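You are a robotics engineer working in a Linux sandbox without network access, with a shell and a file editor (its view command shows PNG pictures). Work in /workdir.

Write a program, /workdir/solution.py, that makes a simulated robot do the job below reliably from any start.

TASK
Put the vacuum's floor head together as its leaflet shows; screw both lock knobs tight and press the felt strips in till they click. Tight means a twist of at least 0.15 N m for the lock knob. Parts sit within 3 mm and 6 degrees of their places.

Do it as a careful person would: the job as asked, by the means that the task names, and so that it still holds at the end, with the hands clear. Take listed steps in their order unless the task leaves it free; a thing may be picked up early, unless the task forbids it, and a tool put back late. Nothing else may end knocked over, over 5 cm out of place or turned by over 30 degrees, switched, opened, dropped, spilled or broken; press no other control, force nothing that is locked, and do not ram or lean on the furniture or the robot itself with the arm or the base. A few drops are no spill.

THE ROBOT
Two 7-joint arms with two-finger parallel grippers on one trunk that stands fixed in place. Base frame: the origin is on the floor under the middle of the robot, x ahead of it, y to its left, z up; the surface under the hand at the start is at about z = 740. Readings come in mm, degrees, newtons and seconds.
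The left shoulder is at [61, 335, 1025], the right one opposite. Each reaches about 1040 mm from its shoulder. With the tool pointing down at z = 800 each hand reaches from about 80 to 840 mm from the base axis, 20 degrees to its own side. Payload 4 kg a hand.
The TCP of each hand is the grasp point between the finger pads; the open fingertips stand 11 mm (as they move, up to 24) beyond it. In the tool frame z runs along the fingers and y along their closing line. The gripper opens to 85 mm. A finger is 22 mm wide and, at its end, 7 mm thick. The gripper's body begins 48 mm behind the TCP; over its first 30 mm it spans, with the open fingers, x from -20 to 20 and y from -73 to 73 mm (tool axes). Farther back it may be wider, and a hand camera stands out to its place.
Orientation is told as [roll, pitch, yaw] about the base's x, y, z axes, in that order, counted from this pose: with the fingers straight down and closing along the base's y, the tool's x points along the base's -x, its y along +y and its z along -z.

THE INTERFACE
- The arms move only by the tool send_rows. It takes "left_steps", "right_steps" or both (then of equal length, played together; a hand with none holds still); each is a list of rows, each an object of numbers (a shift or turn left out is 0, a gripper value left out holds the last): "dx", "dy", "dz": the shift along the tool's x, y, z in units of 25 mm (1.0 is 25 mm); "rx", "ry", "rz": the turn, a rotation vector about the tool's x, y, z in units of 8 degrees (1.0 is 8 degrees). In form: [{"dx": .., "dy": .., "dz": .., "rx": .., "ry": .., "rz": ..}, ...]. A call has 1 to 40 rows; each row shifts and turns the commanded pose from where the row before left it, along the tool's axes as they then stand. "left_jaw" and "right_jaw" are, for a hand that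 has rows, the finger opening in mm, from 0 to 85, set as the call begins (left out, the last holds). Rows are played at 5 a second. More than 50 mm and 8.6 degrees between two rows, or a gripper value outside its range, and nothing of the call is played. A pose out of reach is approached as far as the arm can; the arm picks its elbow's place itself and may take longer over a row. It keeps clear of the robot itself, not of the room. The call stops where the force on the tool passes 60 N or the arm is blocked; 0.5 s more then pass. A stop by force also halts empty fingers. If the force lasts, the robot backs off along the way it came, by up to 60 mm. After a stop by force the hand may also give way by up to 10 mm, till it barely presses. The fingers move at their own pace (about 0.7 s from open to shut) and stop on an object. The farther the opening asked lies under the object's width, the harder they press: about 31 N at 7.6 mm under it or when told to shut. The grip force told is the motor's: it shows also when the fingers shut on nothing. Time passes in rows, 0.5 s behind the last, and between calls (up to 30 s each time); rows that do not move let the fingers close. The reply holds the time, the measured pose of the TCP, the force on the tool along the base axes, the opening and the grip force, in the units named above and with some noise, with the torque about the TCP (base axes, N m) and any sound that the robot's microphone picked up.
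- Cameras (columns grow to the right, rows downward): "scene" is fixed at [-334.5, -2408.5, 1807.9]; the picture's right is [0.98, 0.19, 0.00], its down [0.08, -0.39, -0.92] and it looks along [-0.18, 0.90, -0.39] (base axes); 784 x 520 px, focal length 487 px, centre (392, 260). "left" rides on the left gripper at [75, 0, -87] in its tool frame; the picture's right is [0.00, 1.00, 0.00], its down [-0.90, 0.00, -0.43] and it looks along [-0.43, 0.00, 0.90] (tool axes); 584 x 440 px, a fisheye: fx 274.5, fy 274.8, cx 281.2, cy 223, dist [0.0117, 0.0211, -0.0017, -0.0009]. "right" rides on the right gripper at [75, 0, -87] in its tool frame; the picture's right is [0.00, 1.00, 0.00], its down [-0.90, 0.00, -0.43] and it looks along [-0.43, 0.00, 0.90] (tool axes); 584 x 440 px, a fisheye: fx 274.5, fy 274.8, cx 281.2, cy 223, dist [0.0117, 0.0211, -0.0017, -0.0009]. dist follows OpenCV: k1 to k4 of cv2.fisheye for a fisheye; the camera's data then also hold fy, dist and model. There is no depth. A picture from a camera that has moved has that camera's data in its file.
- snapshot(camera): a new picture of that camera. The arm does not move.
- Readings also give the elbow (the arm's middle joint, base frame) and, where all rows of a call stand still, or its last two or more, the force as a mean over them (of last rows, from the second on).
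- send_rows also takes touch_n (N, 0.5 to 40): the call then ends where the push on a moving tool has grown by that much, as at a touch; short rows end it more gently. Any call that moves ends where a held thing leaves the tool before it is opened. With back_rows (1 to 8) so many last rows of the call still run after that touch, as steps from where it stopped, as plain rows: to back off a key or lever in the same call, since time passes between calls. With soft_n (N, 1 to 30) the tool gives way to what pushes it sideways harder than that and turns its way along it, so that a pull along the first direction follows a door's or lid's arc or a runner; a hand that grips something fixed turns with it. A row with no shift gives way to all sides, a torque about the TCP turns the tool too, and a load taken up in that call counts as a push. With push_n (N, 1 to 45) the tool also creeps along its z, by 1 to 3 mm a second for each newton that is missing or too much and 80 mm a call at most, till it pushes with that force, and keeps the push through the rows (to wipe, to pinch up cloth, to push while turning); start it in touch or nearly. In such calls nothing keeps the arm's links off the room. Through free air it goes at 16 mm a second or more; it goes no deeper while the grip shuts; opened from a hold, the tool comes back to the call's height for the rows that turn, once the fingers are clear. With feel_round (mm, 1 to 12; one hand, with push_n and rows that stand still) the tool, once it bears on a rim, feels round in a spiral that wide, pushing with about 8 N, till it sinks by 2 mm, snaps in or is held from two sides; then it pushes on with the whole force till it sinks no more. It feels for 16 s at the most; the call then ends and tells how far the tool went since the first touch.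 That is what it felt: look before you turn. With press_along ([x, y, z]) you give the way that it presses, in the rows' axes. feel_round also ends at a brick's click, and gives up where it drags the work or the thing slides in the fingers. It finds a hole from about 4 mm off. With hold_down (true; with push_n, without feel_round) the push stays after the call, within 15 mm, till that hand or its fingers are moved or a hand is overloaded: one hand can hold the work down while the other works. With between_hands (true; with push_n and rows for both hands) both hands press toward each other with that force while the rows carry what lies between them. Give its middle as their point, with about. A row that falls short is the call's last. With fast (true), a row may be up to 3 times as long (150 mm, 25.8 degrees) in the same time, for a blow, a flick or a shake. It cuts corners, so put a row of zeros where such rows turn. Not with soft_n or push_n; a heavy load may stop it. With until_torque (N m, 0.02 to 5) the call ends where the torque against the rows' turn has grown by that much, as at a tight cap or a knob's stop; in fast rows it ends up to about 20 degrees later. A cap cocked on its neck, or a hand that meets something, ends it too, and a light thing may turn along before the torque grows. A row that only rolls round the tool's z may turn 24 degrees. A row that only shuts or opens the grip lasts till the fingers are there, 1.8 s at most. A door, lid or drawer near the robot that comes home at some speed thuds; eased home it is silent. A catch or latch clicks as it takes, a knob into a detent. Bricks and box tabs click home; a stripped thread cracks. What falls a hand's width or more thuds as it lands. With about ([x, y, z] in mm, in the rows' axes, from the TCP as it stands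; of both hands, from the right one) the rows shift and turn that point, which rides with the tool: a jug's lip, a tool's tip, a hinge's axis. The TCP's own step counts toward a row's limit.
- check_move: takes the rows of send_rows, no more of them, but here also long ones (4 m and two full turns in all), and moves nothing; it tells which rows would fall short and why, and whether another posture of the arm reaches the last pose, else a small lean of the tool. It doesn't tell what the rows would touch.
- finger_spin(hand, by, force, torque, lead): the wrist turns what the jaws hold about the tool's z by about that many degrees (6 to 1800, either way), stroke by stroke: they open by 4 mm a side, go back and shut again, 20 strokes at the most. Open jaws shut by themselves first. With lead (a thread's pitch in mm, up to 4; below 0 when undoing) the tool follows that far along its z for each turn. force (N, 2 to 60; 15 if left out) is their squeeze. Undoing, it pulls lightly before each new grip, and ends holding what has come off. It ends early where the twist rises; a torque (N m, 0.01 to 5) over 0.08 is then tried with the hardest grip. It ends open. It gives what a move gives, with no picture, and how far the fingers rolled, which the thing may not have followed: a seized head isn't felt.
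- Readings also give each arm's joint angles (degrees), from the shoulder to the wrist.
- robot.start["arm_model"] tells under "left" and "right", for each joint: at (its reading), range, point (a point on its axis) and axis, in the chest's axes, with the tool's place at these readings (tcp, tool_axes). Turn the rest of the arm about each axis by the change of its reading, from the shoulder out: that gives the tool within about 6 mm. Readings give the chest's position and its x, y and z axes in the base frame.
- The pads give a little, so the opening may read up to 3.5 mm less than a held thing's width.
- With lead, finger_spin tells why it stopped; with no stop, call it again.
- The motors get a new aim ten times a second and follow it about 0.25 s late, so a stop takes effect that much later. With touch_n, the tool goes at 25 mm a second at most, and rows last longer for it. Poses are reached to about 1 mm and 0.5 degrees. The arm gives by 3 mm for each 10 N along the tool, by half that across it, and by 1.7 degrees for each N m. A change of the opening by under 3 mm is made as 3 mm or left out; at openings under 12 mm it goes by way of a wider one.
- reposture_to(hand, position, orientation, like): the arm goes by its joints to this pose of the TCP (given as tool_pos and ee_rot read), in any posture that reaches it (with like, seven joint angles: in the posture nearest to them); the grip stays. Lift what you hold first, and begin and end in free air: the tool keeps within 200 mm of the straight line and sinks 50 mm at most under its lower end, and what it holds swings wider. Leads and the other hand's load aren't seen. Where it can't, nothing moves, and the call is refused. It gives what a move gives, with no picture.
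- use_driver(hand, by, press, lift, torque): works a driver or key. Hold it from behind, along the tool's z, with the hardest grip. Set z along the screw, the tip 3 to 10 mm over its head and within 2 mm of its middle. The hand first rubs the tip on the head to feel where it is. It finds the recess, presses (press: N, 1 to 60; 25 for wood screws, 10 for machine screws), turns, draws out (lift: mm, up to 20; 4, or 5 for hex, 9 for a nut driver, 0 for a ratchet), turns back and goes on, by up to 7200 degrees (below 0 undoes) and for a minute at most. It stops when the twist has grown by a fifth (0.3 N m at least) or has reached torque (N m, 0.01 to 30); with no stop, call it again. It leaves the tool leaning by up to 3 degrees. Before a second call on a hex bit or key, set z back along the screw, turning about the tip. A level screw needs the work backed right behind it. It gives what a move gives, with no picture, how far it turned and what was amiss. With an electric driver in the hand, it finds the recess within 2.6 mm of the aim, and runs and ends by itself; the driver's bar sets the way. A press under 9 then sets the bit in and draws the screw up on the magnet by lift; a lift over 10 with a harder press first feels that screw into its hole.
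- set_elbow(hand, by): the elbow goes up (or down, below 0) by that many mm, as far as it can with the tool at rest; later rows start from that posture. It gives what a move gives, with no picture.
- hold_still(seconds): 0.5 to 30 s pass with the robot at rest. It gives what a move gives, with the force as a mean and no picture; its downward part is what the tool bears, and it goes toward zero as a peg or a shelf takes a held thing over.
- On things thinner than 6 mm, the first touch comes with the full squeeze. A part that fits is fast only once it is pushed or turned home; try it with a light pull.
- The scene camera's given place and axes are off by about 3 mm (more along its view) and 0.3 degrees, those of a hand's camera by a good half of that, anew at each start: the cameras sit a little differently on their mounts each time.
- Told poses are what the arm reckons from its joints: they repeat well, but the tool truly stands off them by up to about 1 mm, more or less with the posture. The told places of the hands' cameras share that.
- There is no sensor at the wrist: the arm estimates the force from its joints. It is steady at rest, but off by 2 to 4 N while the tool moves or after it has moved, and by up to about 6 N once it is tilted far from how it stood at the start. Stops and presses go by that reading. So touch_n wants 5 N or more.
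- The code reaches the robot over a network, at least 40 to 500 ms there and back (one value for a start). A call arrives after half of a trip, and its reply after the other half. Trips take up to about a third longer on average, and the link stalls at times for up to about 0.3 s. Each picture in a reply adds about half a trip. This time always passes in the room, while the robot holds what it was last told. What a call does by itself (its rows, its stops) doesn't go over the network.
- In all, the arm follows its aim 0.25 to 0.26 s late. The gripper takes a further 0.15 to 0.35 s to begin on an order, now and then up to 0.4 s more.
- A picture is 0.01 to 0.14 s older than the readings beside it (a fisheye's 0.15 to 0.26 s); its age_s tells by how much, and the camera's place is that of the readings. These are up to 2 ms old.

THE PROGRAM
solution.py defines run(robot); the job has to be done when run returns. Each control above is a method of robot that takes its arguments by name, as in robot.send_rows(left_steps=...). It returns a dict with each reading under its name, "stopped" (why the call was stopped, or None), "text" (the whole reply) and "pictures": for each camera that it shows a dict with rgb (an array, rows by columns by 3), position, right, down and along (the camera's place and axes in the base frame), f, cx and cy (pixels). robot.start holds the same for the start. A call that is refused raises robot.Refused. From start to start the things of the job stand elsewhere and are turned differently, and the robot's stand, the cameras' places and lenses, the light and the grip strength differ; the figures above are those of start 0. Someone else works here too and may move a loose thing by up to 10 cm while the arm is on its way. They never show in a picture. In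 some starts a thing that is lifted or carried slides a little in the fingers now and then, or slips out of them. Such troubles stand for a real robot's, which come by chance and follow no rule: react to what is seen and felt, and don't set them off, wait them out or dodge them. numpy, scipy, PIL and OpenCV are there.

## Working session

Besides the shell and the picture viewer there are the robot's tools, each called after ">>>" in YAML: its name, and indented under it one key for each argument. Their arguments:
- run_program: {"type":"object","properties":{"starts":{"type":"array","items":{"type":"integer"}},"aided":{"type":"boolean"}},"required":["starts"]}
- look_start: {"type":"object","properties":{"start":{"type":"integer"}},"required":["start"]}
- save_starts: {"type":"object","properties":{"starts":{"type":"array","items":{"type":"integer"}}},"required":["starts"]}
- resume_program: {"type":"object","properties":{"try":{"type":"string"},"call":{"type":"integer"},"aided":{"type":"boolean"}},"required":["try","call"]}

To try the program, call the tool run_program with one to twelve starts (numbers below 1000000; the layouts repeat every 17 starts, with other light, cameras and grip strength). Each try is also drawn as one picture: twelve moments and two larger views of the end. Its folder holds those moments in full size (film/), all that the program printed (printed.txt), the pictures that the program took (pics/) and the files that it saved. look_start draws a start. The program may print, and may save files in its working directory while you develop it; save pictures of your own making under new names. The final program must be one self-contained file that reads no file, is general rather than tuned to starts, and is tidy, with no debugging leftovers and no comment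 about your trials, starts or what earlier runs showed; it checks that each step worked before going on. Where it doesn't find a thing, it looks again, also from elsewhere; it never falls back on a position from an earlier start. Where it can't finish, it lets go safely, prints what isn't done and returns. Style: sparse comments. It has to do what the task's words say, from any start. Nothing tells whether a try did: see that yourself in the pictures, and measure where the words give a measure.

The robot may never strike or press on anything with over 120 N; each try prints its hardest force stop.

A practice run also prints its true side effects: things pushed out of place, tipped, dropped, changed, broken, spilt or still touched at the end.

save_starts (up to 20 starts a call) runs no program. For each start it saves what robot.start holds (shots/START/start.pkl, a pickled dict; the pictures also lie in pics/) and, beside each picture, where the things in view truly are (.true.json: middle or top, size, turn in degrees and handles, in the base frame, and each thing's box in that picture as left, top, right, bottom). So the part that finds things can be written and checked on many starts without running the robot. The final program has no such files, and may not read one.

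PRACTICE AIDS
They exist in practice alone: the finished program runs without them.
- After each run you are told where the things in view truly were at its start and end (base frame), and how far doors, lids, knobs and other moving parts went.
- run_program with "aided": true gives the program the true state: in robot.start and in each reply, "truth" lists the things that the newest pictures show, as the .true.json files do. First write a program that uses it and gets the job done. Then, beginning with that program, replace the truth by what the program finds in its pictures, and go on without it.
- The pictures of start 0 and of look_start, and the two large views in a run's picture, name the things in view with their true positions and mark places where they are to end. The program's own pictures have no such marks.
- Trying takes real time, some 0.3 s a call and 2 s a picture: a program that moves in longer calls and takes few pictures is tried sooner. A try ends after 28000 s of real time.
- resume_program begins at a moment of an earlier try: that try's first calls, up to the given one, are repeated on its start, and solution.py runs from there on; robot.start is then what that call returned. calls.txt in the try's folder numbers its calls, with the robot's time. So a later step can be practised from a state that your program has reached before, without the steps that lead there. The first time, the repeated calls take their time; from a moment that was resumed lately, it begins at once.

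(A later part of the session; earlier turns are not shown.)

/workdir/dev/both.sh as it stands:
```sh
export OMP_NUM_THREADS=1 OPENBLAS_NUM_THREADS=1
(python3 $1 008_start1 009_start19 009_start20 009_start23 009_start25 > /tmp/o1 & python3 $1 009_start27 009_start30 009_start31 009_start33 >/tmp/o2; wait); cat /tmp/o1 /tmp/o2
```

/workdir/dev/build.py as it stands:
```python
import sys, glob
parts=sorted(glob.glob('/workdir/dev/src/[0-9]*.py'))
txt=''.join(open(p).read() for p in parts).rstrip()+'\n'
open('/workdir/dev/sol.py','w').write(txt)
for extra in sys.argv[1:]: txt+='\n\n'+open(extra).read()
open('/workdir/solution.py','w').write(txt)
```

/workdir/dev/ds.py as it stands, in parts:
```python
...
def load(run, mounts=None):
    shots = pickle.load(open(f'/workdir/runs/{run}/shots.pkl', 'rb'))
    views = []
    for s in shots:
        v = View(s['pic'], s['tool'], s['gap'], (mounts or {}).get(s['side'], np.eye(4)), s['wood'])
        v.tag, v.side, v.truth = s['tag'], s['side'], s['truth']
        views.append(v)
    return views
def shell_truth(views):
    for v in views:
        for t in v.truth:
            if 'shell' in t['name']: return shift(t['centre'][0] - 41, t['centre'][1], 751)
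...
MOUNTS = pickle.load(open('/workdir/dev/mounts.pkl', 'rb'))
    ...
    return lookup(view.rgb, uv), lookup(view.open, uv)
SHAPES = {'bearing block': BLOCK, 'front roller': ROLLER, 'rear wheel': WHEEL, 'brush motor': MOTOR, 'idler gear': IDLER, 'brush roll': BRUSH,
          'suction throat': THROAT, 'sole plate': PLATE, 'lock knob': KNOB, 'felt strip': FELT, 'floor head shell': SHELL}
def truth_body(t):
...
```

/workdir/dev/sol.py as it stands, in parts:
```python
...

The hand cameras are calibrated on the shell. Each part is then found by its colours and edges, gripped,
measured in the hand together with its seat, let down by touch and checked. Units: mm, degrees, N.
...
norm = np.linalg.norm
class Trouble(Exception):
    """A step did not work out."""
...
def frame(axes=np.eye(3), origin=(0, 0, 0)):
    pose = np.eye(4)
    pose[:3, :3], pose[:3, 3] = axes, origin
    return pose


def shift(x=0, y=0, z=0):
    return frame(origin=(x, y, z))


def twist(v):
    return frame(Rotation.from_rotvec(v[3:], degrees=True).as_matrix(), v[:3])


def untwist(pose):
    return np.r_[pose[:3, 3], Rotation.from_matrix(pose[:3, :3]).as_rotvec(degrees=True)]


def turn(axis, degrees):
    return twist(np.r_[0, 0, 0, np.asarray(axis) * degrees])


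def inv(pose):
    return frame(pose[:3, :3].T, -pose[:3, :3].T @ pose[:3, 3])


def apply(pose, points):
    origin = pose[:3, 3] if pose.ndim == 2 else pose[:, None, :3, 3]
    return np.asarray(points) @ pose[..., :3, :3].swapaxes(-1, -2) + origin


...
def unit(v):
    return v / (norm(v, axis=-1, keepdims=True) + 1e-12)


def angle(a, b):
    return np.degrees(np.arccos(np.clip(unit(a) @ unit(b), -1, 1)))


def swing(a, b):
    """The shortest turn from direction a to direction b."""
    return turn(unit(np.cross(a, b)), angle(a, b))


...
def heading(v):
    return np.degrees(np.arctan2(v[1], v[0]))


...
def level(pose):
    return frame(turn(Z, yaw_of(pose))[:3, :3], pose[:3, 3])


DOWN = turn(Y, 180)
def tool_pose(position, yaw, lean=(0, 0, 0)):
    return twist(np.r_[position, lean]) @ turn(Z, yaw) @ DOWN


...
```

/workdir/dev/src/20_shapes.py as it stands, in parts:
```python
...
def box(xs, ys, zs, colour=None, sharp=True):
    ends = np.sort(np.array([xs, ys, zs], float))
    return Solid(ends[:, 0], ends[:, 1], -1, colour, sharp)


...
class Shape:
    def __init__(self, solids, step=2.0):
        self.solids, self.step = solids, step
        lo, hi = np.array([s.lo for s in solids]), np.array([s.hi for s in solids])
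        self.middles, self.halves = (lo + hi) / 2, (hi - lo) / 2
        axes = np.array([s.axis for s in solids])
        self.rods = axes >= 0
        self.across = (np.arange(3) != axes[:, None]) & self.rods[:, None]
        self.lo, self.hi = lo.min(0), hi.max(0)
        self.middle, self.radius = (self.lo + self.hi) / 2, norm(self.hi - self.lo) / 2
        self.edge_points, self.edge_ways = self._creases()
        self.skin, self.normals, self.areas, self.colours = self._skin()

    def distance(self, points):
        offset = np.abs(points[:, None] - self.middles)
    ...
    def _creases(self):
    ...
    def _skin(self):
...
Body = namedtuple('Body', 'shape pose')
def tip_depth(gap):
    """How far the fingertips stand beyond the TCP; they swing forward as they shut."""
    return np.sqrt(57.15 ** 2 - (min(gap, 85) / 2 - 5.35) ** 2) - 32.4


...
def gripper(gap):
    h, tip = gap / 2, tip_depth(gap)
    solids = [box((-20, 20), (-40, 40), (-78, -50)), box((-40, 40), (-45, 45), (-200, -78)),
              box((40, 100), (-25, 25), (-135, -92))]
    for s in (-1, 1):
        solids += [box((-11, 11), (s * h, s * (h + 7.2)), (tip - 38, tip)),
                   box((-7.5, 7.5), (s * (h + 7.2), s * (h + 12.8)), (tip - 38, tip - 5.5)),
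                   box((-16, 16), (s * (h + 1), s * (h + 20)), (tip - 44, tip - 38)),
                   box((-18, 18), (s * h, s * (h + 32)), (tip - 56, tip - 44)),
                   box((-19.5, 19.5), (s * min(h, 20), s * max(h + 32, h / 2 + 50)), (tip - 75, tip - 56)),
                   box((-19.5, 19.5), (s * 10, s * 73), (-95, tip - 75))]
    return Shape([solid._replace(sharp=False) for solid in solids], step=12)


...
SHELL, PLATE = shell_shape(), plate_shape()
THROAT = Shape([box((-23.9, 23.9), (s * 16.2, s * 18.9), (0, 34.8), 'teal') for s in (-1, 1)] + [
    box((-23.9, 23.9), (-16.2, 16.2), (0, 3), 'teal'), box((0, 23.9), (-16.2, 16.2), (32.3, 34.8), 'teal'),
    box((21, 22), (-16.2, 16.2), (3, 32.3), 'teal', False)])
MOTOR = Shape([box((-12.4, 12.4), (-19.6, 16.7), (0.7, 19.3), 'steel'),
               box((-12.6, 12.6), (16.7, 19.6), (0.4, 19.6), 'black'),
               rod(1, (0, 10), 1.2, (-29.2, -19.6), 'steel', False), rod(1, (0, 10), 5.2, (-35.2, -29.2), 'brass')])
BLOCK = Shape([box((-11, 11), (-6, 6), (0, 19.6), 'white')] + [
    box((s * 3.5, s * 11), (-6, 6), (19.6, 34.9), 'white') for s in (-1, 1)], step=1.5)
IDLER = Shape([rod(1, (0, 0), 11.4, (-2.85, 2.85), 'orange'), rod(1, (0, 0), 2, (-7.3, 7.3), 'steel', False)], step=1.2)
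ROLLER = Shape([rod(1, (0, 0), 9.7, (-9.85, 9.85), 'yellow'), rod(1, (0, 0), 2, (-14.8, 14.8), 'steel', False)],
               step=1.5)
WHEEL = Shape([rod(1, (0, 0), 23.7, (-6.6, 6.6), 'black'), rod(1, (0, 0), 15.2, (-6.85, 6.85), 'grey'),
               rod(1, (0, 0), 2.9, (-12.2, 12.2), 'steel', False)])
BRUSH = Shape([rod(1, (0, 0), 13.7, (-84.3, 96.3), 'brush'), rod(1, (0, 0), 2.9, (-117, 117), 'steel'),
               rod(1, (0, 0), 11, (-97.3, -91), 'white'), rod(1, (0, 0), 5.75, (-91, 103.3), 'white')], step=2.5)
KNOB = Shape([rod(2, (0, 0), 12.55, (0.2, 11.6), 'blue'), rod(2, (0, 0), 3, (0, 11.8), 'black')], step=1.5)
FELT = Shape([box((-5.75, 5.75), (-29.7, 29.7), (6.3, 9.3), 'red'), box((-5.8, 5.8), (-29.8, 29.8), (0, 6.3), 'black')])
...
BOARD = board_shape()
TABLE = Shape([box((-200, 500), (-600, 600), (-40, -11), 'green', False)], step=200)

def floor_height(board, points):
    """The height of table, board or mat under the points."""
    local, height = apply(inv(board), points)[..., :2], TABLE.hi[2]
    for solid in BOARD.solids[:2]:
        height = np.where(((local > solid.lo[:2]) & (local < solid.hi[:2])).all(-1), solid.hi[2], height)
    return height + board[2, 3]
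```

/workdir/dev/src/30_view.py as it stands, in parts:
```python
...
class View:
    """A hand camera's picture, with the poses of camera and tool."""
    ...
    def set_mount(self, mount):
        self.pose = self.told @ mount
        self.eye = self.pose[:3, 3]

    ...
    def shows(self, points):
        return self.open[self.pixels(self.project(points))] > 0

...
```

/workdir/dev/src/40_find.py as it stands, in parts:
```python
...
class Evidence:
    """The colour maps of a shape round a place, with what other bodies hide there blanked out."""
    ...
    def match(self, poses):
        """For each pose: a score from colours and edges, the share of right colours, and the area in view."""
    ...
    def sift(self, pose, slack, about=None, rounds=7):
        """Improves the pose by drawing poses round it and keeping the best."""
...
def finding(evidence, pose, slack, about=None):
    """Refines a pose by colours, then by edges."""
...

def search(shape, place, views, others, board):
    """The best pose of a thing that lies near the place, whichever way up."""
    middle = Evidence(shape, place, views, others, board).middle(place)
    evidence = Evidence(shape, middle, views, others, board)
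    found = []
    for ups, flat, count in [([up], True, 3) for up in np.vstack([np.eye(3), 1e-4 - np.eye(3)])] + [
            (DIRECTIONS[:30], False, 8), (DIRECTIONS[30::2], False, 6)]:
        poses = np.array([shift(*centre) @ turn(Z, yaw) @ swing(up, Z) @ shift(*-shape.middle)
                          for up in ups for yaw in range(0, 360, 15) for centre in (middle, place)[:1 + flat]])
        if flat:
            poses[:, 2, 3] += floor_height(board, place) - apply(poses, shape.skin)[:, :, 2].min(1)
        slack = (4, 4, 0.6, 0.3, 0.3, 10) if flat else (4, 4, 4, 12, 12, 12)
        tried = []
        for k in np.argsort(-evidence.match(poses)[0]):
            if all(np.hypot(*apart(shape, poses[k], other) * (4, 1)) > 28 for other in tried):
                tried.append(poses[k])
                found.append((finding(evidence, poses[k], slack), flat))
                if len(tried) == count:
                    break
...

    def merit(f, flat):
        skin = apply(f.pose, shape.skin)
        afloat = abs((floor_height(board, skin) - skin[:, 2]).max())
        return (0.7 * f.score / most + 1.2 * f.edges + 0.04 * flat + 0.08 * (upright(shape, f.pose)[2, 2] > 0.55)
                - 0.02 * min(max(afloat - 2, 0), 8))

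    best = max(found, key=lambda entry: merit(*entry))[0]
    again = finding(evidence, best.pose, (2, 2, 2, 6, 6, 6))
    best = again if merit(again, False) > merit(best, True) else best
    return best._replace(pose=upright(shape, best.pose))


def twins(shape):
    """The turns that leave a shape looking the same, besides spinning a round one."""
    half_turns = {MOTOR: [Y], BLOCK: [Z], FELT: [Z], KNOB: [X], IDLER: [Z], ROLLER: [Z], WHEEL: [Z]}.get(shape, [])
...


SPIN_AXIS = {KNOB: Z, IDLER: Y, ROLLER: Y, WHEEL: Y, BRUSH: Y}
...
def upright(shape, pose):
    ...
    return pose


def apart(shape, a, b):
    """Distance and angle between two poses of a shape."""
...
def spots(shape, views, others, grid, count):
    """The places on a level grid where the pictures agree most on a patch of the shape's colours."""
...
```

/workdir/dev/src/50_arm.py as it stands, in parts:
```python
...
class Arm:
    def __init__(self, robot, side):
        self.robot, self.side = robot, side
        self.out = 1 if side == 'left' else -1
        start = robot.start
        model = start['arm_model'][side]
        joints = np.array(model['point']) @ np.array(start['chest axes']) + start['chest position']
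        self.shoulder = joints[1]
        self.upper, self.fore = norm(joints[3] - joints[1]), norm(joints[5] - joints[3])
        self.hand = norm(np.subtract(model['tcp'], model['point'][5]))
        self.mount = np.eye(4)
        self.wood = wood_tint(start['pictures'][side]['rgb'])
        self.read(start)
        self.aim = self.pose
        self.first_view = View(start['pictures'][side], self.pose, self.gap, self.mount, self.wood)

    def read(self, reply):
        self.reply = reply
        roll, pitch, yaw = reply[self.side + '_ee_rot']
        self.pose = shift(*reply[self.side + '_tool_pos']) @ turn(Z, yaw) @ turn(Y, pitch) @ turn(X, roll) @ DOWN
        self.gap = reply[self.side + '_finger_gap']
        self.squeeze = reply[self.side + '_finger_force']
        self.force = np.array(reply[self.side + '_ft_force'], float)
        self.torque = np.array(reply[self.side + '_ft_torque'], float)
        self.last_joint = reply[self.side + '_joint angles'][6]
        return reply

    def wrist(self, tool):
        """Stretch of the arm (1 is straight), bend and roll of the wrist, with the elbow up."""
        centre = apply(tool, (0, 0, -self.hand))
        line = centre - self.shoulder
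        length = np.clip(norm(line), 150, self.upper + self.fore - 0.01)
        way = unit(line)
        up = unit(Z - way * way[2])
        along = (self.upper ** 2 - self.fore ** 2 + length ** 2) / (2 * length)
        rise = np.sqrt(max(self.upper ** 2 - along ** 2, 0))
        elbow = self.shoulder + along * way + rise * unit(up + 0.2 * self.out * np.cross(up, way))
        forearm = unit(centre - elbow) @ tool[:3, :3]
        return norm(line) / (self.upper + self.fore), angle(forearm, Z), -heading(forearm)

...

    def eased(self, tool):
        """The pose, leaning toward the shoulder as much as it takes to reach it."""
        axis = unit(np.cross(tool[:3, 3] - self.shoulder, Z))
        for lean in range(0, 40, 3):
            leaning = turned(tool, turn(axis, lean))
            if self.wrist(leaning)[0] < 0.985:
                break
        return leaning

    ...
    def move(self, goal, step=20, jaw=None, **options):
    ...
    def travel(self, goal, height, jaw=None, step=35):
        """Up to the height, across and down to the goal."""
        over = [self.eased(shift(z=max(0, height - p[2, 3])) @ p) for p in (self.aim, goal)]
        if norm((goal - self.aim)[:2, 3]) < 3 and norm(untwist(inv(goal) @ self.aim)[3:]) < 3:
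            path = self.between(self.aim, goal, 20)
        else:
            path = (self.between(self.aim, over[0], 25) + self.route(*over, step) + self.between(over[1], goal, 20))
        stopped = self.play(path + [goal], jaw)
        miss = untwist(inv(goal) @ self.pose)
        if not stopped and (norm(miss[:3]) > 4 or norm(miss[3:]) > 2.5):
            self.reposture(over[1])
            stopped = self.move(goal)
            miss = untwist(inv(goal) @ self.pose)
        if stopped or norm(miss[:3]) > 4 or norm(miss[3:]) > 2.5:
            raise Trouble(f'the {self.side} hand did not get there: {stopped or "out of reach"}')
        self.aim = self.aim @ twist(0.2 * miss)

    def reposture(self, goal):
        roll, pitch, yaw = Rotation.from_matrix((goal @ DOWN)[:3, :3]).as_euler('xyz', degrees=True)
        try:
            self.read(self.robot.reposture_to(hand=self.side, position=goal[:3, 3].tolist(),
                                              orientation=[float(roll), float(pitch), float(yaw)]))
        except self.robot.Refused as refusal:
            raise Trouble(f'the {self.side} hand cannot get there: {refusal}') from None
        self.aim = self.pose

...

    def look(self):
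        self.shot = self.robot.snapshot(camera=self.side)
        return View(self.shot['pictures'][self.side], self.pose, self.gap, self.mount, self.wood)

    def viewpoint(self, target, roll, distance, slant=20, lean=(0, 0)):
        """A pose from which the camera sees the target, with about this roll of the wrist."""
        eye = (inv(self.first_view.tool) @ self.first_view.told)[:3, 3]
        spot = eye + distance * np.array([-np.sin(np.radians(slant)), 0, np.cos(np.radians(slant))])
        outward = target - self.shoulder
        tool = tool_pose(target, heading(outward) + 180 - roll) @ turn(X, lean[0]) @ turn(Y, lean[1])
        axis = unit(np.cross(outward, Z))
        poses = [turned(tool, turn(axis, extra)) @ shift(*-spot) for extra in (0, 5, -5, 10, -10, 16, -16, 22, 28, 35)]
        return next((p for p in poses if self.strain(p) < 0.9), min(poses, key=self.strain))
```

```bash
cd /workdir/dev
python3 - <<'E'
p='/workdir/dev/src/20_shapes.py'
s=open(p).read()
i=s.index('def floor_height'); 
s=s[:i].rstrip()+'''
LEAFLET = Shape([box((185 + 20 * k, 420), (-280, 280), (-11, 4 + 15 * k), sharp=False) for k in range(10)], step=100)


'''
s=s.replace("box((40, 100), (-25, 25), (-135, -92))","box((40, 100), (-25, 25), (-135, -85))")
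s=s.replace('''        self.edge_points, self.edge_ways = self._creases()''','''        self.corners = (self.middles[:, None] + self.halves[:, None] * list(itertools.product((-1, 1), repeat=3))).reshape(-1, 3)
        self.edge_points, self.edge_ways = self._creases()''')
s=s.replace('''        self.skin, self.normals, self.areas, self.colours = self._skin()
''','''        self.skin, self.normals, self.areas, self.colours = self._skin()
        self.surface = np.vstack([self.skin, self.edge_points])
''')
open(p,'w').write(s)

p='/workdir/dev/src/40_find.py'
s=open(p).read()
s=s.replace("def search(shape, place, views, others, board):\n    \"\"\"The best pose of a thing that lies near the place, whichever way up.\"\"\"","def search(shape, place, views, others, board, floor):\n    \"\"\"The best pose of a thing that lies near the place, whichever way up. floor gives the height under points.\"\"\"")
s=s.replace("floor_height(board, place)","floor(place)").replace("floor_height(board, skin)","floor(skin)")
s=s.replace('''    again = finding(evidence, best.pose, (2, 2, 2, 6, 6, 6))
    best = again if merit(again, False) > merit(best, True) else best
    return best._replace(pose=upright(shape, best.pose))
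''','''    return refine(evidence, best.pose)


def refine(evidence, pose):
    """Fits a thing anew near a known pose; what is nearly level is taken to lie level."""
    shape = evidence.shape
    pose = upright(shape, pose)
    up = max(np.vstack([np.eye(3), -np.eye(3)]) @ pose[:3, :3].T, key=lambda way: way[2])
    if angle(up, Z) < 7:
        middle = shift(*apply(pose, shape.middle))
        found = finding(evidence, middle @ swing(up, Z) @ inv(middle) @ pose, (2, 2, 0.5, 0.2, 0.2, 4))
    else:
        found = finding(evidence, pose, (2, 2, 2, 5, 5, 5))
    return found._replace(pose=upright(shape, found.pose))


def best_views(place, views, count):
    """Near views of a place, from different sides."""
    views, chosen = [v for v in views if v.shows(place + 12 * np.vstack([np.eye(3), -np.eye(3)])).all()], []
    while views and len(chosen) < count:
        chosen.append(min(views, key=lambda v: norm(v.eye - place) * (1 + angle(v.eye - place, Z) ** 2 / 6000) * (
            1 + sum(max(0, 1 - angle(v.eye - place, c.eye - place) / 25) for c in chosen))))
        views.remove(chosen[-1])
    return chosen
''')
open(p,'w').write(s)

p='/workdir/dev/src/50_arm.py'
s=open(p).read()
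i=s.index('    def wrist(self'); j=s.index('    def eased(self')
s=s[:i]+'''    def wrist(self, tools):
        """Stretch of the arm (1 is straight), bend and roll of the wrist, with the elbow up."""
        line = tools[..., :3, 3] - self.hand * tools[..., :3, 2] - self.shoulder
        length = norm(line, axis=-1, keepdims=True).clip(150, self.upper + self.fore - 0.01)
        way = unit(line)
        up = unit(Z - way * way[..., 2:])
        along = (self.upper ** 2 - self.fore ** 2 + length ** 2) / (2 * length)
        rise = np.sqrt(np.maximum(self.upper ** 2 - along ** 2, 0))
        elbow = along * way + rise * unit(up + 0.2 * self.out * np.cross(up, way))
        forearm = np.einsum('...i,...ij->...j', unit(line - elbow), tools[..., :3, :3])
        return norm(line, axis=-1) / (self.upper + self.fore), angle(forearm, Z), -heading(forearm.T)

    def strain(self, tools):
        """Grows toward the limits of the arm; below 1 the pose is within them."""
        stretch, bend, roll = self.wrist(tools)
        ahead = tools[..., 0, 3] - self.hand * np.maximum(tools[..., 0, 2], 0)
        return np.max([(stretch - 0.89) / 0.1, (0.52 - stretch) / 0.15, (bend - 92) / 18, (35 - bend) / 22,
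                       (abs(roll) - 125) / 38, (270 - ahead) / 130], axis=0).clip(0)

'''+s[j:]
s=s.replace("""        self.mount = np.eye(4)
""","""        self.mount, self.offset = np.eye(4), np.zeros(3)
""")
s=s.replace("self.first_view = View(start['pictures'][side], self.pose, self.gap, self.mount, self.wood)","self.first_view = self.view(start)")
s=s.replace("self.pose = shift(*reply[self.side + '_tool_pos']) @ turn(Z, yaw) @ turn(Y, pitch) @ turn(X, roll) @ DOWN","position = reply[self.side + '_tool_pos'] + self.offset\n        self.pose = shift(*position) @ turn(Z, yaw) @ turn(Y, pitch) @ turn(X, roll) @ DOWN")
s=s.replace("position=goal[:3, 3].tolist(),","position=(goal[:3, 3] - self.offset).tolist(),")
i=s.index('    def look(self'); j=s.index('    def viewpoint(self')
s=s[:i]+'''    def view(self, reply):
        picture = reply['pictures'][self.side]
        return View(dict(picture, position=picture['position'] + self.offset), self.pose, self.gap, self.mount, self.wood)

    def look(self):
        return self.view(self.robot.snapshot(camera=self.side))

    def close_in(self, poses, **options):
        """Goes through the poses one by one, making up at each for the miss at the last."""
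        for pose in poses:
            stopped = self.move(pose @ twist(self.lag), 8, **options)
            if stopped:
                return stopped
            self.lag += 0.7 * untwist(inv(self.pose) @ pose)
        return None

'''+s[j:]
s=s.replace("        self.aim = self.aim @ twist(0.2 * miss)\n","        self.lag = np.zeros(6)\n")
s=s.replace("        self.aim = self.pose\n        self.first_view","        self.aim, self.lag = self.pose, np.zeros(6)\n        self.first_view")
open(p,'w').write(s)
E
cat > src/60_grips.py <<'E'
# Grips

Grip = namedtuple('Grip', 'axis width point depth cost')
GRIPS = {
    THROAT: [Grip(Y, 37.8, (10, 0, 22), 5, 0), Grip(Z, 34.8, (12, 0, 17.4), 5, 0.5)],
    MOTOR: [Grip(X, 25.4, (0, 0, 11), 3, 0), Grip(Z, 19.6, (0, 0, 10), 4, 0.5)],
    BLOCK: [Grip(X, 22, (0, s * 2.5, 31), 3.5, 0) for s in (-1, 1)] + [
        Grip(X, 22, (0, 0, 21), 3, 0.2), Grip(Y, 12, (0, 0, 21), 5, 0.2)],
    IDLER: [Grip(Y, 5.8, (0, 0, 0), -5, 0), Grip(X, 23.5, (0, 0, 0), 3, 0.5)],
    BRUSH: [Grip(X, 34, (0, 0, 0), 7, 0)],
    WHEEL: [Grip(Y, 13.8, (0, 0, 0), -8, 0), Grip(X, 47.6, (0, 0, 0), 4, 0.5)],
    ROLLER: [Grip(Y, 19.8, (0, 0, 0), -4.5, 0), Grip(X, 19.6, (0, 0, 0), 4, 0.5)],
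    PLATE: [Grip(X, 7.6, (17, 0, 9), 4, 0)],
    KNOB: [Grip(X, 25.4, (0, 0, 6.5), 4, 0)],
    FELT: [Grip(X, 11.7, (0, 0, 6), 2.4, 0), Grip(Y, 59.7, (0, 0, 4.7), 3, 0.5), Grip(Z, 9.5, (0, 0, 4.7), 3, 0.5)],
}
Hold = namedtuple('Hold', 'tool width cost')
Plan = namedtuple('Plan', 'arm hold opening pick target')


@lru_cache(maxsize=None)
def holds(shape):
    """The ways to hold a shape: poses of the tool in the shape's frame."""
    found = []
    for grip, lean, short in itertools.product(
            GRIPS[shape], [0, 5, -5, 10, -10, 16, -16, 23, -23] + list(range(30, 331, 15)), (0, 1.5, 3.5, 6)):
        along = apply(turn(grip.axis, lean), X if grip.axis is Z else -Z)
        tip = tip_depth(grip.width)
        tool = frame(np.c_[np.cross(grip.axis, along), grip.axis, along], grip.point + (grip.depth - short - tip) * along)
        skin = apply(inv(tool), shape.skin)
        pressed = ((abs(skin[:, 0]) < 11) & (skin[:, 2] < tip) & (abs(shape.normals @ grip.axis) > 0.85)
                   & (abs(abs(skin[:, 1]) - grip.width / 2) < (5 if shape is BRUSH else 1.5)))
        area = shape.areas[pressed].sum() / 2
        if area > 25 and gripper(round(grip.width + 3)).distance(apply(inv(tool), shape.surface)).min() > 0.8:
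            found += [Hold(tool @ turn(Z, flip), grip.width, grip.cost + 0.12 * short + 20 / area) for flip in (0, 180)]
    return found


def variants(shape, pose):
    """The poses in which a shape looks the same as in this one, and a small cost for each."""
    spins = range(0, 360, 15) if shape in SPIN_AXIS else [0]
    options = [(pose @ twin @ turn(SPIN_AXIS.get(shape, Z), spin), (k > 0) + (spin > 0))
               for k, twin in enumerate(twins(shape)[:1 if shape in (KNOB, MOTOR) else 2]) for spin in spins]
    return np.array([p for p, _ in options]), np.array([c for _, c in options]) * (0.6 if SPIN_AXIS.get(shape) is Y else 0)


def tilt(tools):
    return angle(tools[..., :3, 2], -Z)


def clearance(tool, gap, bodies):
    """How near the hand comes to any of the bodies, in mm, up to 10."""
    hand, least = gripper(round(gap)), 10
    for shape, pose in bodies:
        relative = inv(tool) @ pose
        if hand.distance(apply(relative, [shape.middle]))[0] < shape.radius + least:
            points = apply(relative, shape.surface)
            points = points[((points > hand.lo - least) & (points < hand.hi + least)).all(1)]
            least = min(least, shape.distance(apply(inv(relative), hand.corners)).min(),
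                        hand.distance(points).min(initial=10))
    return least


def crowding(room):
    return np.inf if room < 0.6 else 1.5 / room


def best_plan(arms, body, targets, target_costs, others, steepest, skews=(0,)):
    """The best way to take a thing and set it down at one of the targets, or None."""
    shape = body.shape
    sources, source_costs = variants(shape, body.pose)

    def ranked(arm, tools, costs):
        strain, steep = arm.strain(tools), tilt(tools)
        costs = np.where((strain < 1) & (steep < steepest), costs + 1.5 * strain ** 2 + (steep / 30) ** 2, np.inf)
        return [(costs[k], tools[k], k) for k in np.argsort(costs)[:6] if costs[k] < np.inf]

    options = []
    for hold in holds(shape):
        tip = shift(z=tip_depth(hold.width) - 5)
        picks = np.concatenate([sources @ hold.tool @ tip @ turn(X, skew) @ inv(tip) for skew in skews])
        pick_costs = np.concatenate([source_costs + (skew / 12) ** 2 for skew in skews])
        if tilt(picks).min() < steepest and tilt(targets @ hold.tool).min() < steepest:
            for arm in arms:
                ends = ranked(arm, picks, pick_costs), ranked(arm, targets @ hold.tool, target_costs)
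                if all(ends):
                    options.append((hold.cost + ends[0][0][0] + ends[1][0][0], arm, hold, *ends))
    best, least = None, np.inf
    for bound, arm, hold, picks, places in sorted(options, key=lambda option: option[0])[:150]:
        if bound + 0.6 > least:
            break
        pick_cost, opening, pick = min(
            ((cost + crowding(min(clearance(tool, hold.width + extra, others),
                                  clearance(tool, hold.width + extra, [body]) + 1)), hold.width + extra, tool)
             for cost, tool, _ in picks[:3] for extra in (6, 10, 16, 24) if hold.width + extra < 85),
            key=lambda entry: entry[0])
        if hold.cost + pick_cost + places[0][0] < least:
            place_cost, k = min((cost + crowding(clearance(tool, hold.width + 4, others)), k) for cost, tool, k in places)
            if hold.cost + pick_cost + place_cost < least:
                best, least = Plan(arm, hold, opening, pick, targets[k]), hold.cost + pick_cost + place_cost
    return best, least


E
cat > src/70_job.py <<'E'
# The job

Step = namedtuple('Step', 'name shape seats entry')
STEPS = [
    Step('suction throat', THROAT, [shift(33, 0, 4)], 7),
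    Step('brush motor', MOTOR, [shift(25, -62, 16.5)], 7),
    Step('bearing block', BLOCK, [shift(-18, y, 4) for y in (-110, 110)], 13),
    Step('idler gear', IDLER, [shift(6.5, -94, 26.5)], 7),
    Step('brush roll', BRUSH, [shift(-18, 0, 26.5)], 17),
    Step('rear wheel', WHEEL, [shift(90, y, 34.8) for y in (-38, 38)], 6),
    Step('front roller', ROLLER, [shift(-50, y, 36.6) for y in (-70, 70)], 7),
    Step('sole plate', PLATE, [shift(0, 0, 40)], 15),
    Step('lock knob', KNOB, [shift(48, y, 43) for y in (-100, 100)], 12),
    Step('felt strip', FELT, [shift(17, y, 43) for y in (-58, 58)], 3),
]
CRADLES = {IDLER: [shift(-117, -330, 18)], BRUSH: [shift(118, -278, 22)], PLATE: [shift(25, 278, 12)],
           WHEEL: [shift(-37, y, 25) for y in (-195, -260)], ROLLER: [shift(-117, y, 18) for y in (-195, -260)]}
CLEAR_HEIGHT = 72


class Part:
    def __init__(self, step):
        self.step, self.shape, self.name = step, step.shape, step.name
        self.pose = None
        self.seat = None


def credible(shape, found):
    return found.edges > 0.42 and found.colour > 0.2 and found.edges + 0.5 * found.colour > 0.72


class Job:
    def __init__(self, robot):
        self.robot = robot
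        self.arms = [Arm(robot, 'left'), Arm(robot, 'right')]
        self.parts = [Part(step) for step in STEPS for _ in step.seats]
        self.shell = self.board = self.working = None

    # What is where

    def body(self, part):
        return Body(part.shape, part.pose if part.seat is None else self.shell @ part.seat)

    def things(self, *but):
        return [Body(SHELL, self.shell)] + [
            self.body(part) for part in self.parts if part.pose is not None and part not in but]

    def obstacles(self, *but):
        return self.things(*but) + [Body(shape, self.board) for shape in (BOARD, TABLE, LEAFLET)]

    def floor(self, points):
        """The height of what a thing would rest on there."""
        height = self.board[2, 3] + TABLE.hi[2]
        slabs = [(self.board, solid.lo, solid.hi) for solid in BOARD.solids[:2]] + [(self.shell, (-64, -125), (64, 125, 4))]
        if any(part.shape is PLATE and part.seat is not None for part in self.parts):
            slabs.append((self.shell, (-64, -125), (64, 125, 43)))
        for pose, lo, hi in slabs:
            local = apply(inv(pose), points)[..., :2]
            height = np.where(((local > lo[:2]) & (local < hi[:2])).all(-1), pose[2, 3] + hi[2], height)
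        return height

    # Looking

    def use(self, arm):
        """Gives the work to this arm and takes the other one out of its way."""
        if self.working is not arm:
            for other in self.arms:
                if other is not arm:
                    self.park(other)
            self.working = arm
        return arm

    def park(self, arm):
        arm.travel(tool_pose((380, arm.out * 430, 1020), 90 * arm.out), self.height(arm) + 60)

    def height(self, arm):
        return self.shell[2, 3] + CLEAR_HEIGHT + 30

    def view_of(self, arm, target, roll, distance, slant=20, lean=(0, 0)):
        goal = self.use(arm).viewpoint(target, roll, distance, slant, lean)
        goal = shift(z=max(0, self.height(arm) - 15 - goal[2, 3])) @ goal
        arm.travel(goal, self.height(arm), jaw=85)
        return arm.look()

    def nearest_arm(self, place):
        return min(self.arms, key=lambda arm: abs(norm((place - arm.shoulder)[:2]) - 480) - 60 * (arm is self.working))

    def find_shell(self):
        views = [arm.first_view for arm in self.arms]
        for arm, x in itertools.product(self.arms, (400, 600, 0)):
            grid = np.dstack([*np.mgrid[250:900:8, -450:450:8], np.full((82, 113), 780)])
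            for place in spots(SHELL, views, [], grid, 2):
                evidence = Evidence(SHELL, place, views, [], reach=80)
                poses = np.array([shift(*place[:2], 751) @ turn(Z, yaw) for yaw in range(0, 360, 10)])
                pose = evidence.sift(poses[evidence.match(poses)[0].argmax()], (25, 25, 1, 0.1, 0.1, 8), rounds=10)
                found = finding(evidence, pose, (4, 4, 2, 0.1, 0.1, 2))
                if found.colour > 0.75:
                    self.shell = self.board = level(found.pose)
                    return
            if x:
                arm.travel(arm.viewpoint(np.array([x, arm.out * 120, 750]), -arm.out * 90, 380, 10), 1000)
                views.append(arm.look())
        raise Trouble('the shell was not found')

    def calibrate(self, arm):
        """Measures how the hand's camera sits, and makes both arms agree on where the shell is."""
        sweep = ((140, (0, 0)), (90, (18, 0)), (30, (0, -20)), (-30, (0, 18)), (-90, (18, 0)), (-140, (-15, -15)))
        views = [self.view_of(arm, apply(self.shell, (10, 0, 27)), arm.out * roll, 215, 15, lean) for roll, lean in sweep]
        shell, arm.mount, support = max((calibrate(views, self.shell @ shift(*nudge)) for nudge in (
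            (0, 0, 0), (2, 2, 0), (-2, -2, 0))), key=lambda result: result[2])
        if support < 0.4:
            raise Trouble(f'the {arm.side} camera could not be calibrated')
        if arm is self.arms[0]:
            self.shell = self.board = level(shell)
        arm.offset = (self.shell - shell)[:3, 3]
        arm.aim, arm.pose = shift(*arm.offset) @ arm.aim, shift(*arm.offset) @ arm.pose
        for view in views:
            view.told = shift(*arm.offset) @ view.told
            view.set_mount(arm.mount)
        note('calibrated', arm.side, untwist(arm.mount), arm.offset, support)
        return views

    def sweep(self, arm):
        stops = ((-90, 60, -135), (-90, 300, -135), (110, 300, -135), (110, 300, 0), (-90, 300, 0), (-90, 60, 0))
        return [self.view_of(arm, apply(self.board, (x, arm.out * y, 0)), arm.out * roll, 280, 8) for x, y, roll in stops]

    def find(self, parts, views):
        """Looks in the pictures for these parts, whose places are not known."""
        for part in parts:
            for cradle in CRADLES.get(part.shape, []):
                pose = self.board @ cradle
                if part.pose is None and not self.taken(part, pose):
                    evidence = self.evidence(part, pose, best_views(pose[:3, 3], views, 3))
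                    found = refine(evidence, pose)
                    note('cradle', part.name, found[1:], apart(part.shape, found.pose, pose))
                    if credible(part.shape, found):
                        part.pose = found.pose
        grid = apply(self.board, np.dstack([*np.mgrid[-215:260:4, -500:500:4], np.zeros((119, 250))]))
        grid[..., 2] = self.floor(grid) + 6
        for shape in dict.fromkeys(part.shape for part in parts if part.pose is None):
            missing = [part for part in parts if part.shape is shape and part.pose is None]
            for place in spots(shape, views, self.things(), grid, len(missing) + 4):
                near = best_views(place, views, 3)
                if missing and near and not self.taken(missing[0], shift(*place - shape.middle)):
                    found = search(shape, place, near, self.things(), self.board, self.floor)
                    note('search', missing[0].name, place, found[1:], apply(found.pose, shape.middle), angle(found.pose[:3, 2], Z))
                    if credible(shape, found) and not self.taken(missing[0], found.pose):
                        missing.pop(0).pose = found.pose

    def taken(self, part, pose):
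        """Does another part lie where this one would be?"""
        middle = apply(pose, [part.shape.middle])
        return any(shape.distance(apply(inv(other), middle))[0] < 3 or (
            shape is part.shape and apart(shape, other, pose)[0] < 10) for shape, other in self.things(part)[1:])

    def evidence(self, part, pose, views):
        return Evidence(part.shape, apply(pose, part.shape.middle), views, self.things(part), self.board)

    def survey(self):
        self.find_shell()
        views = []
        for arm in self.arms:
            views += self.calibrate(arm) + self.sweep(arm)
        self.find(self.survey_order(self.parts), views)


E
cat > e_log.py <<'E'
_LOG = open('log.txt', 'w')
def note(*a):
    np.set_printoptions(precision=2, suppress=True, linewidth=200)
    def f(x):
        if isinstance(x, (float, np.floating)): return '%.2f' % x
        if isinstance(x, tuple): return '(' + ' '.join(f(y) for y in x) + ')'
        return str(x)
    print(*map(f, a), file=_LOG, flush=True)
E
python3 build.py; cat > t_survey.py <<'E'
from ds import *
def note(*a):
    def f(x):
        if isinstance(x, (float, np.floating)): return '%.2f' % x
        if isinstance(x, tuple): return '(' + ' '.join(f(y) for y in x) + ')'
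        return str(x)
    LOG.append(' '.join(map(f,a)))
sol.note=note
class R: pass
for run in sys.argv[1:]:
    LOG=[]
    vs=load(run,MOUNTS[run]); T=shell_truth(vs); n=int(run.split('start')[1])%17
    R.start=pickle.load(open(f'/workdir/shots/{n}/start.pkl','rb'))
    job=Job(R); t0=time.time(); job.find_shell(); print(run,'shell',untwist(inv(T)@job.shell),'%.1fs'%(time.time()-t0))
    job.shell=job.board=T@shift(z=.5)
    vs=[v for v in vs if v.tag in('cal','survey')]
    t0=time.time(); order=sorted(job.parts,key=lambda p:[PLATE,BRUSH,WHEEL,ROLLER,IDLER,THROAT,KNOB,FELT,MOTOR,BLOCK].index(p.shape))
    job.find(order,vs); print('  %.1fs'%(time.time()-t0),sum('search' in l for l in LOG),'searches')
    truth={(t['name'],tuple(t['centre'])):t for v in vs for t in v.truth}.values()
    for t in truth:
        if t['name'] not in SHAPES or 'shell' in t['name']: continue
        tb=truth_body(t); ps=[p for p in job.parts if p.shape is tb.shape and p.pose is not None]
        d=min([(*apart(tb.shape,p.pose,tb.pose),angle(p.pose[:3,2],Z)) for p in ps],default=(999,0,0))
        loose=tb.shape not in CRADLES
        if d[0]>3 or (abs(d[2]-t['tilt'])>7 if loose and t['tilt'] else d[1]>5):
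            print('  BAD',t['name'],t['centre'],t['tilt'],np.round(d,1)); print('\n'.join('      '+l for l in LOG if t['name'] in l))
    open(f'/tmp/log_{run}','w').write('\n'.join(LOG))
E
bash both.sh t_survey.py
```

```text
008_start1 shell [ 0.32  0.44 -3.9   0.    0.    0.01] 1.9s
  40.0s 9 searches
009_start19 shell [-1.06  2.68  3.39  0.    0.   -0.01] 0.7s
  35.5s 8 searches
  BAD felt strip [674.0, 260.0, 754.0] 0 [3.9 0.1 0. ]
      search felt strip [410.  260.  755.5] (0.73 0.86 3367.38) [416.2  277.02 752.69] 0.01
      search felt strip [674.  252.  755.5] (0.73 0.82 2484.65) [675.36 258.89 750.14] 0.04
009_start20 shell [ 0.2  -0.1   0.99  0.    0.   -0.06] 0.7s
  36.3s 8 searches
009_start23 shell [-1.63  1.04  1.75  0.    0.    0.05] 0.8s
  45.7s 12 searches
  BAD felt strip [273.0, 391.0, 746.0] 90 [176.5  20.    0. ]
      search felt strip [346.  222.  755.5] (0.79 0.88 3205.40) [350.93 232.91 754.57] 0.05
      search felt strip [ 558.  -290.   755.5] (-0.11 0.69 1423.21) [ 580.82 -276.16  749.05] 0.01
      search felt strip [270.  402.  746.5] (0.08 0.81 1740.58) [271.98 391.56 744.93] 89.98
      search felt strip [270.  374.  746.5] (0.05 0.82 1688.06) [271.28 391.82 743.77] 89.97
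      search felt strip [ 582.  -270.   755.5] (-0.03 0.66 1325.74) [ 580.42 -276.96  753.54] 0.00
      search felt strip [ 598.  -310.   755.5] (-0.05 0.68 1411.49) [ 580.71 -276.26  750.51] 0.00
009_start27 shell [-2.25 -0.64  0.4   0.    0.   -0.1 ] 1.9s
  36.3s 8 searches
  BAD bearing block [593.0, -55.0, 766.0] 0 [232.4  82.4   0.1]
      search bearing block [390.   58.  755.5] (0.67 0.75 3441.75) [390.86  59.71 768.42] 0.05
      search bearing block [758.  218.  746.5] (0.94 0.46 1496.99) [759.27 221.22 751.5 ] 78.92
  BAD brush motor [601.0, -294.0, 759.0] 0 [ 3.2 11.6 11.5]
      search brush motor [ 598.  -302.   746.5] (0.58 0.60 3510.32) [ 601.32 -291.3   760.71] 11.54
009_start30 shell [ 0.3   1.78 -1.78  0.    0.    0.27] 1.2s
  35.4s 8 searches
  BAD bearing block [413.0, 195.0, 766.0] 0 [318.7  16.2   0. ]
      search bearing block [ 344.  -112.   755.5] (0.34 0.57 697.20) [ 342.68 -115.86  767.92] 0.02
      search bearing block [728.   88.  746.5] (0.94 0.48 1370.16) [730.12  98.19 749.81] 74.51
009_start31 shell [ 0.76  0.22 -0.8   0.    0.    0.03] 0.7s
  51.3s 12 searches
  BAD brush motor [327.0, -303.0, 755.0] 32 [999   0   0]
      search brush motor [352.  350.  755.5] (0.30 0.49 507.15) [348.85 349.04 776.03] 89.95
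      search brush motor [284.  218.  746.5] (-0.19 0.29 -548.82) [289.39 214.72 752.2 ] 17.01
      search brush motor [396.  110.  755.5] (-0.19 0.27 -275.24) [400.17 112.32 765.12] 88.92
      search brush motor [284.  -46.  746.5] (-0.98 0.35 201.77) [288.56 -48.88 751.37] 24.56
      search brush motor [284.  174.  746.5] (-0.62 0.31 -424.24) [294.42 189.61 759.92] 73.53Traceback (most recent call last):
  File "/workdir/dev/t_survey.py", line 14, in <module>
    job=Job(R); t0=time.time(); job.find_shell(); print(run,'shell',untwist(inv(T)@job.shell),'%.1fs'%(time.time()-t0))
                                ~~~~~~~~~~~~~~^^
  File "/workdir/dev/sol.py", line 1196, in find_shell
    arm.travel(arm.viewpoint(np.array([x, arm.out * 120, 750]), -arm.out * 90, 380, 10), 1000)
    ~~~~~~~~~~^^^^^^^^^^^^^^^^^^^^^^^^^^^^^^^^^^^^^^^^^^^^^^^^^^^^^^^^^^^^^^^^^^^^^^^^^^^^^^^^
  File "/workdir/dev/sol.py", line 944, in travel
    stopped = self.play(path + [goal], jaw)
  File "/workdir/dev/sol.py", line 898, in play
    reply = self.send([dict(zip(('dx', 'dy', 'dz', 'rx', 'ry', 'rz'), map(float, s))) for s in steps],
                      jaw, **options)
  File "/workdir/dev/sol.py", line 891, in send
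    return self.read(self.robot.send_rows(**{self.side + '_steps': rows}, **options))
                     ^^^^^^^^^^^^^^^^^^^^
AttributeError: type object 'R' has no attribute 'send_rows'
Traceback (most recent call last):
  File "/workdir/dev/t_survey.py", line 14, in <module>
    job=Job(R); t0=time.time(); job.find_shell(); print(run,'shell',untwist(inv(T)@job.shell),'%.1fs'%(time.time()-t0))
                                ~~~~~~~~~~~~~~^^
  File "/workdir/dev/sol.py", line 1196, in find_shell
    arm.travel(arm.viewpoint(np.array([x, arm.out * 120, 750]), -arm.out * 90, 380, 10), 1000)
    ~~~~~~~~~~^^^^^^^^^^^^^^^^^^^^^^^^^^^^^^^^^^^^^^^^^^^^^^^^^^^^^^^^^^^^^^^^^^^^^^^^^^^^^^^^
  File "/workdir/dev/sol.py", line 944, in travel
    stopped = self.play(path + [goal], jaw)
  File "/workdir/dev/sol.py", line 898, in play
    reply = self.send([dict(zip(('dx', 'dy', 'dz', 'rx', 'ry', 'rz'), map(float, s))) for s in steps],
  File "/workdir/dev/sol.py", line 891, in send
    return self.read(self.robot.send_rows(**{self.side + '_steps': rows}, **options))
                     ^^^^^^^^^^^^^^^^^^^^
AttributeError: type object 'R' has no attribute 'send_rows'
```

```bash
cd /workdir; ls; ls dev dev/src; wc -l dev/src/*.py; nproc; free -g
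```

```text
dev
pics
runs
shots
solution.py
start0
starts.txt
dev:
both.sh
build.py
cam.py
crop.py
ds.py
e1.py
e2.py
e3.py
e4.py
e5.py
e6.py
e_log.py
eng0.py
fit_parts.py
fit_plate.py
fit_shell.py
lib0.py
mont.py
mounts.pkl
ortho.py
samples.pkl
shellfit.pkl
sol.py
src
t1.py
t_cal.py
t_cal2.py
t_close.py
t_edge.py
t_gmm.py
t_lab.py
t_lab2.py
t_mot.py
t_odds.py
t_sc.py
t_survey.py

dev/src:
10_geometry.py
20_shapes.py
25_colours.py
30_view.py
40_find.py
50_arm.py
60_grips.py
70_job.py
  101 dev/src/10_geometry.py
  269 dev/src/20_shapes.py
   38 dev/src/25_colours.py
  223 dev/src/30_view.py
  195 dev/src/40_find.py
  166 dev/src/50_arm.py
  103 dev/src/60_grips.py
  166 dev/src/70_job.py
 1261 total
2
               total        used        free      shared  buff/cache   available
Mem:               3           0           3           0           0           3
Swap:              0           0           0
```

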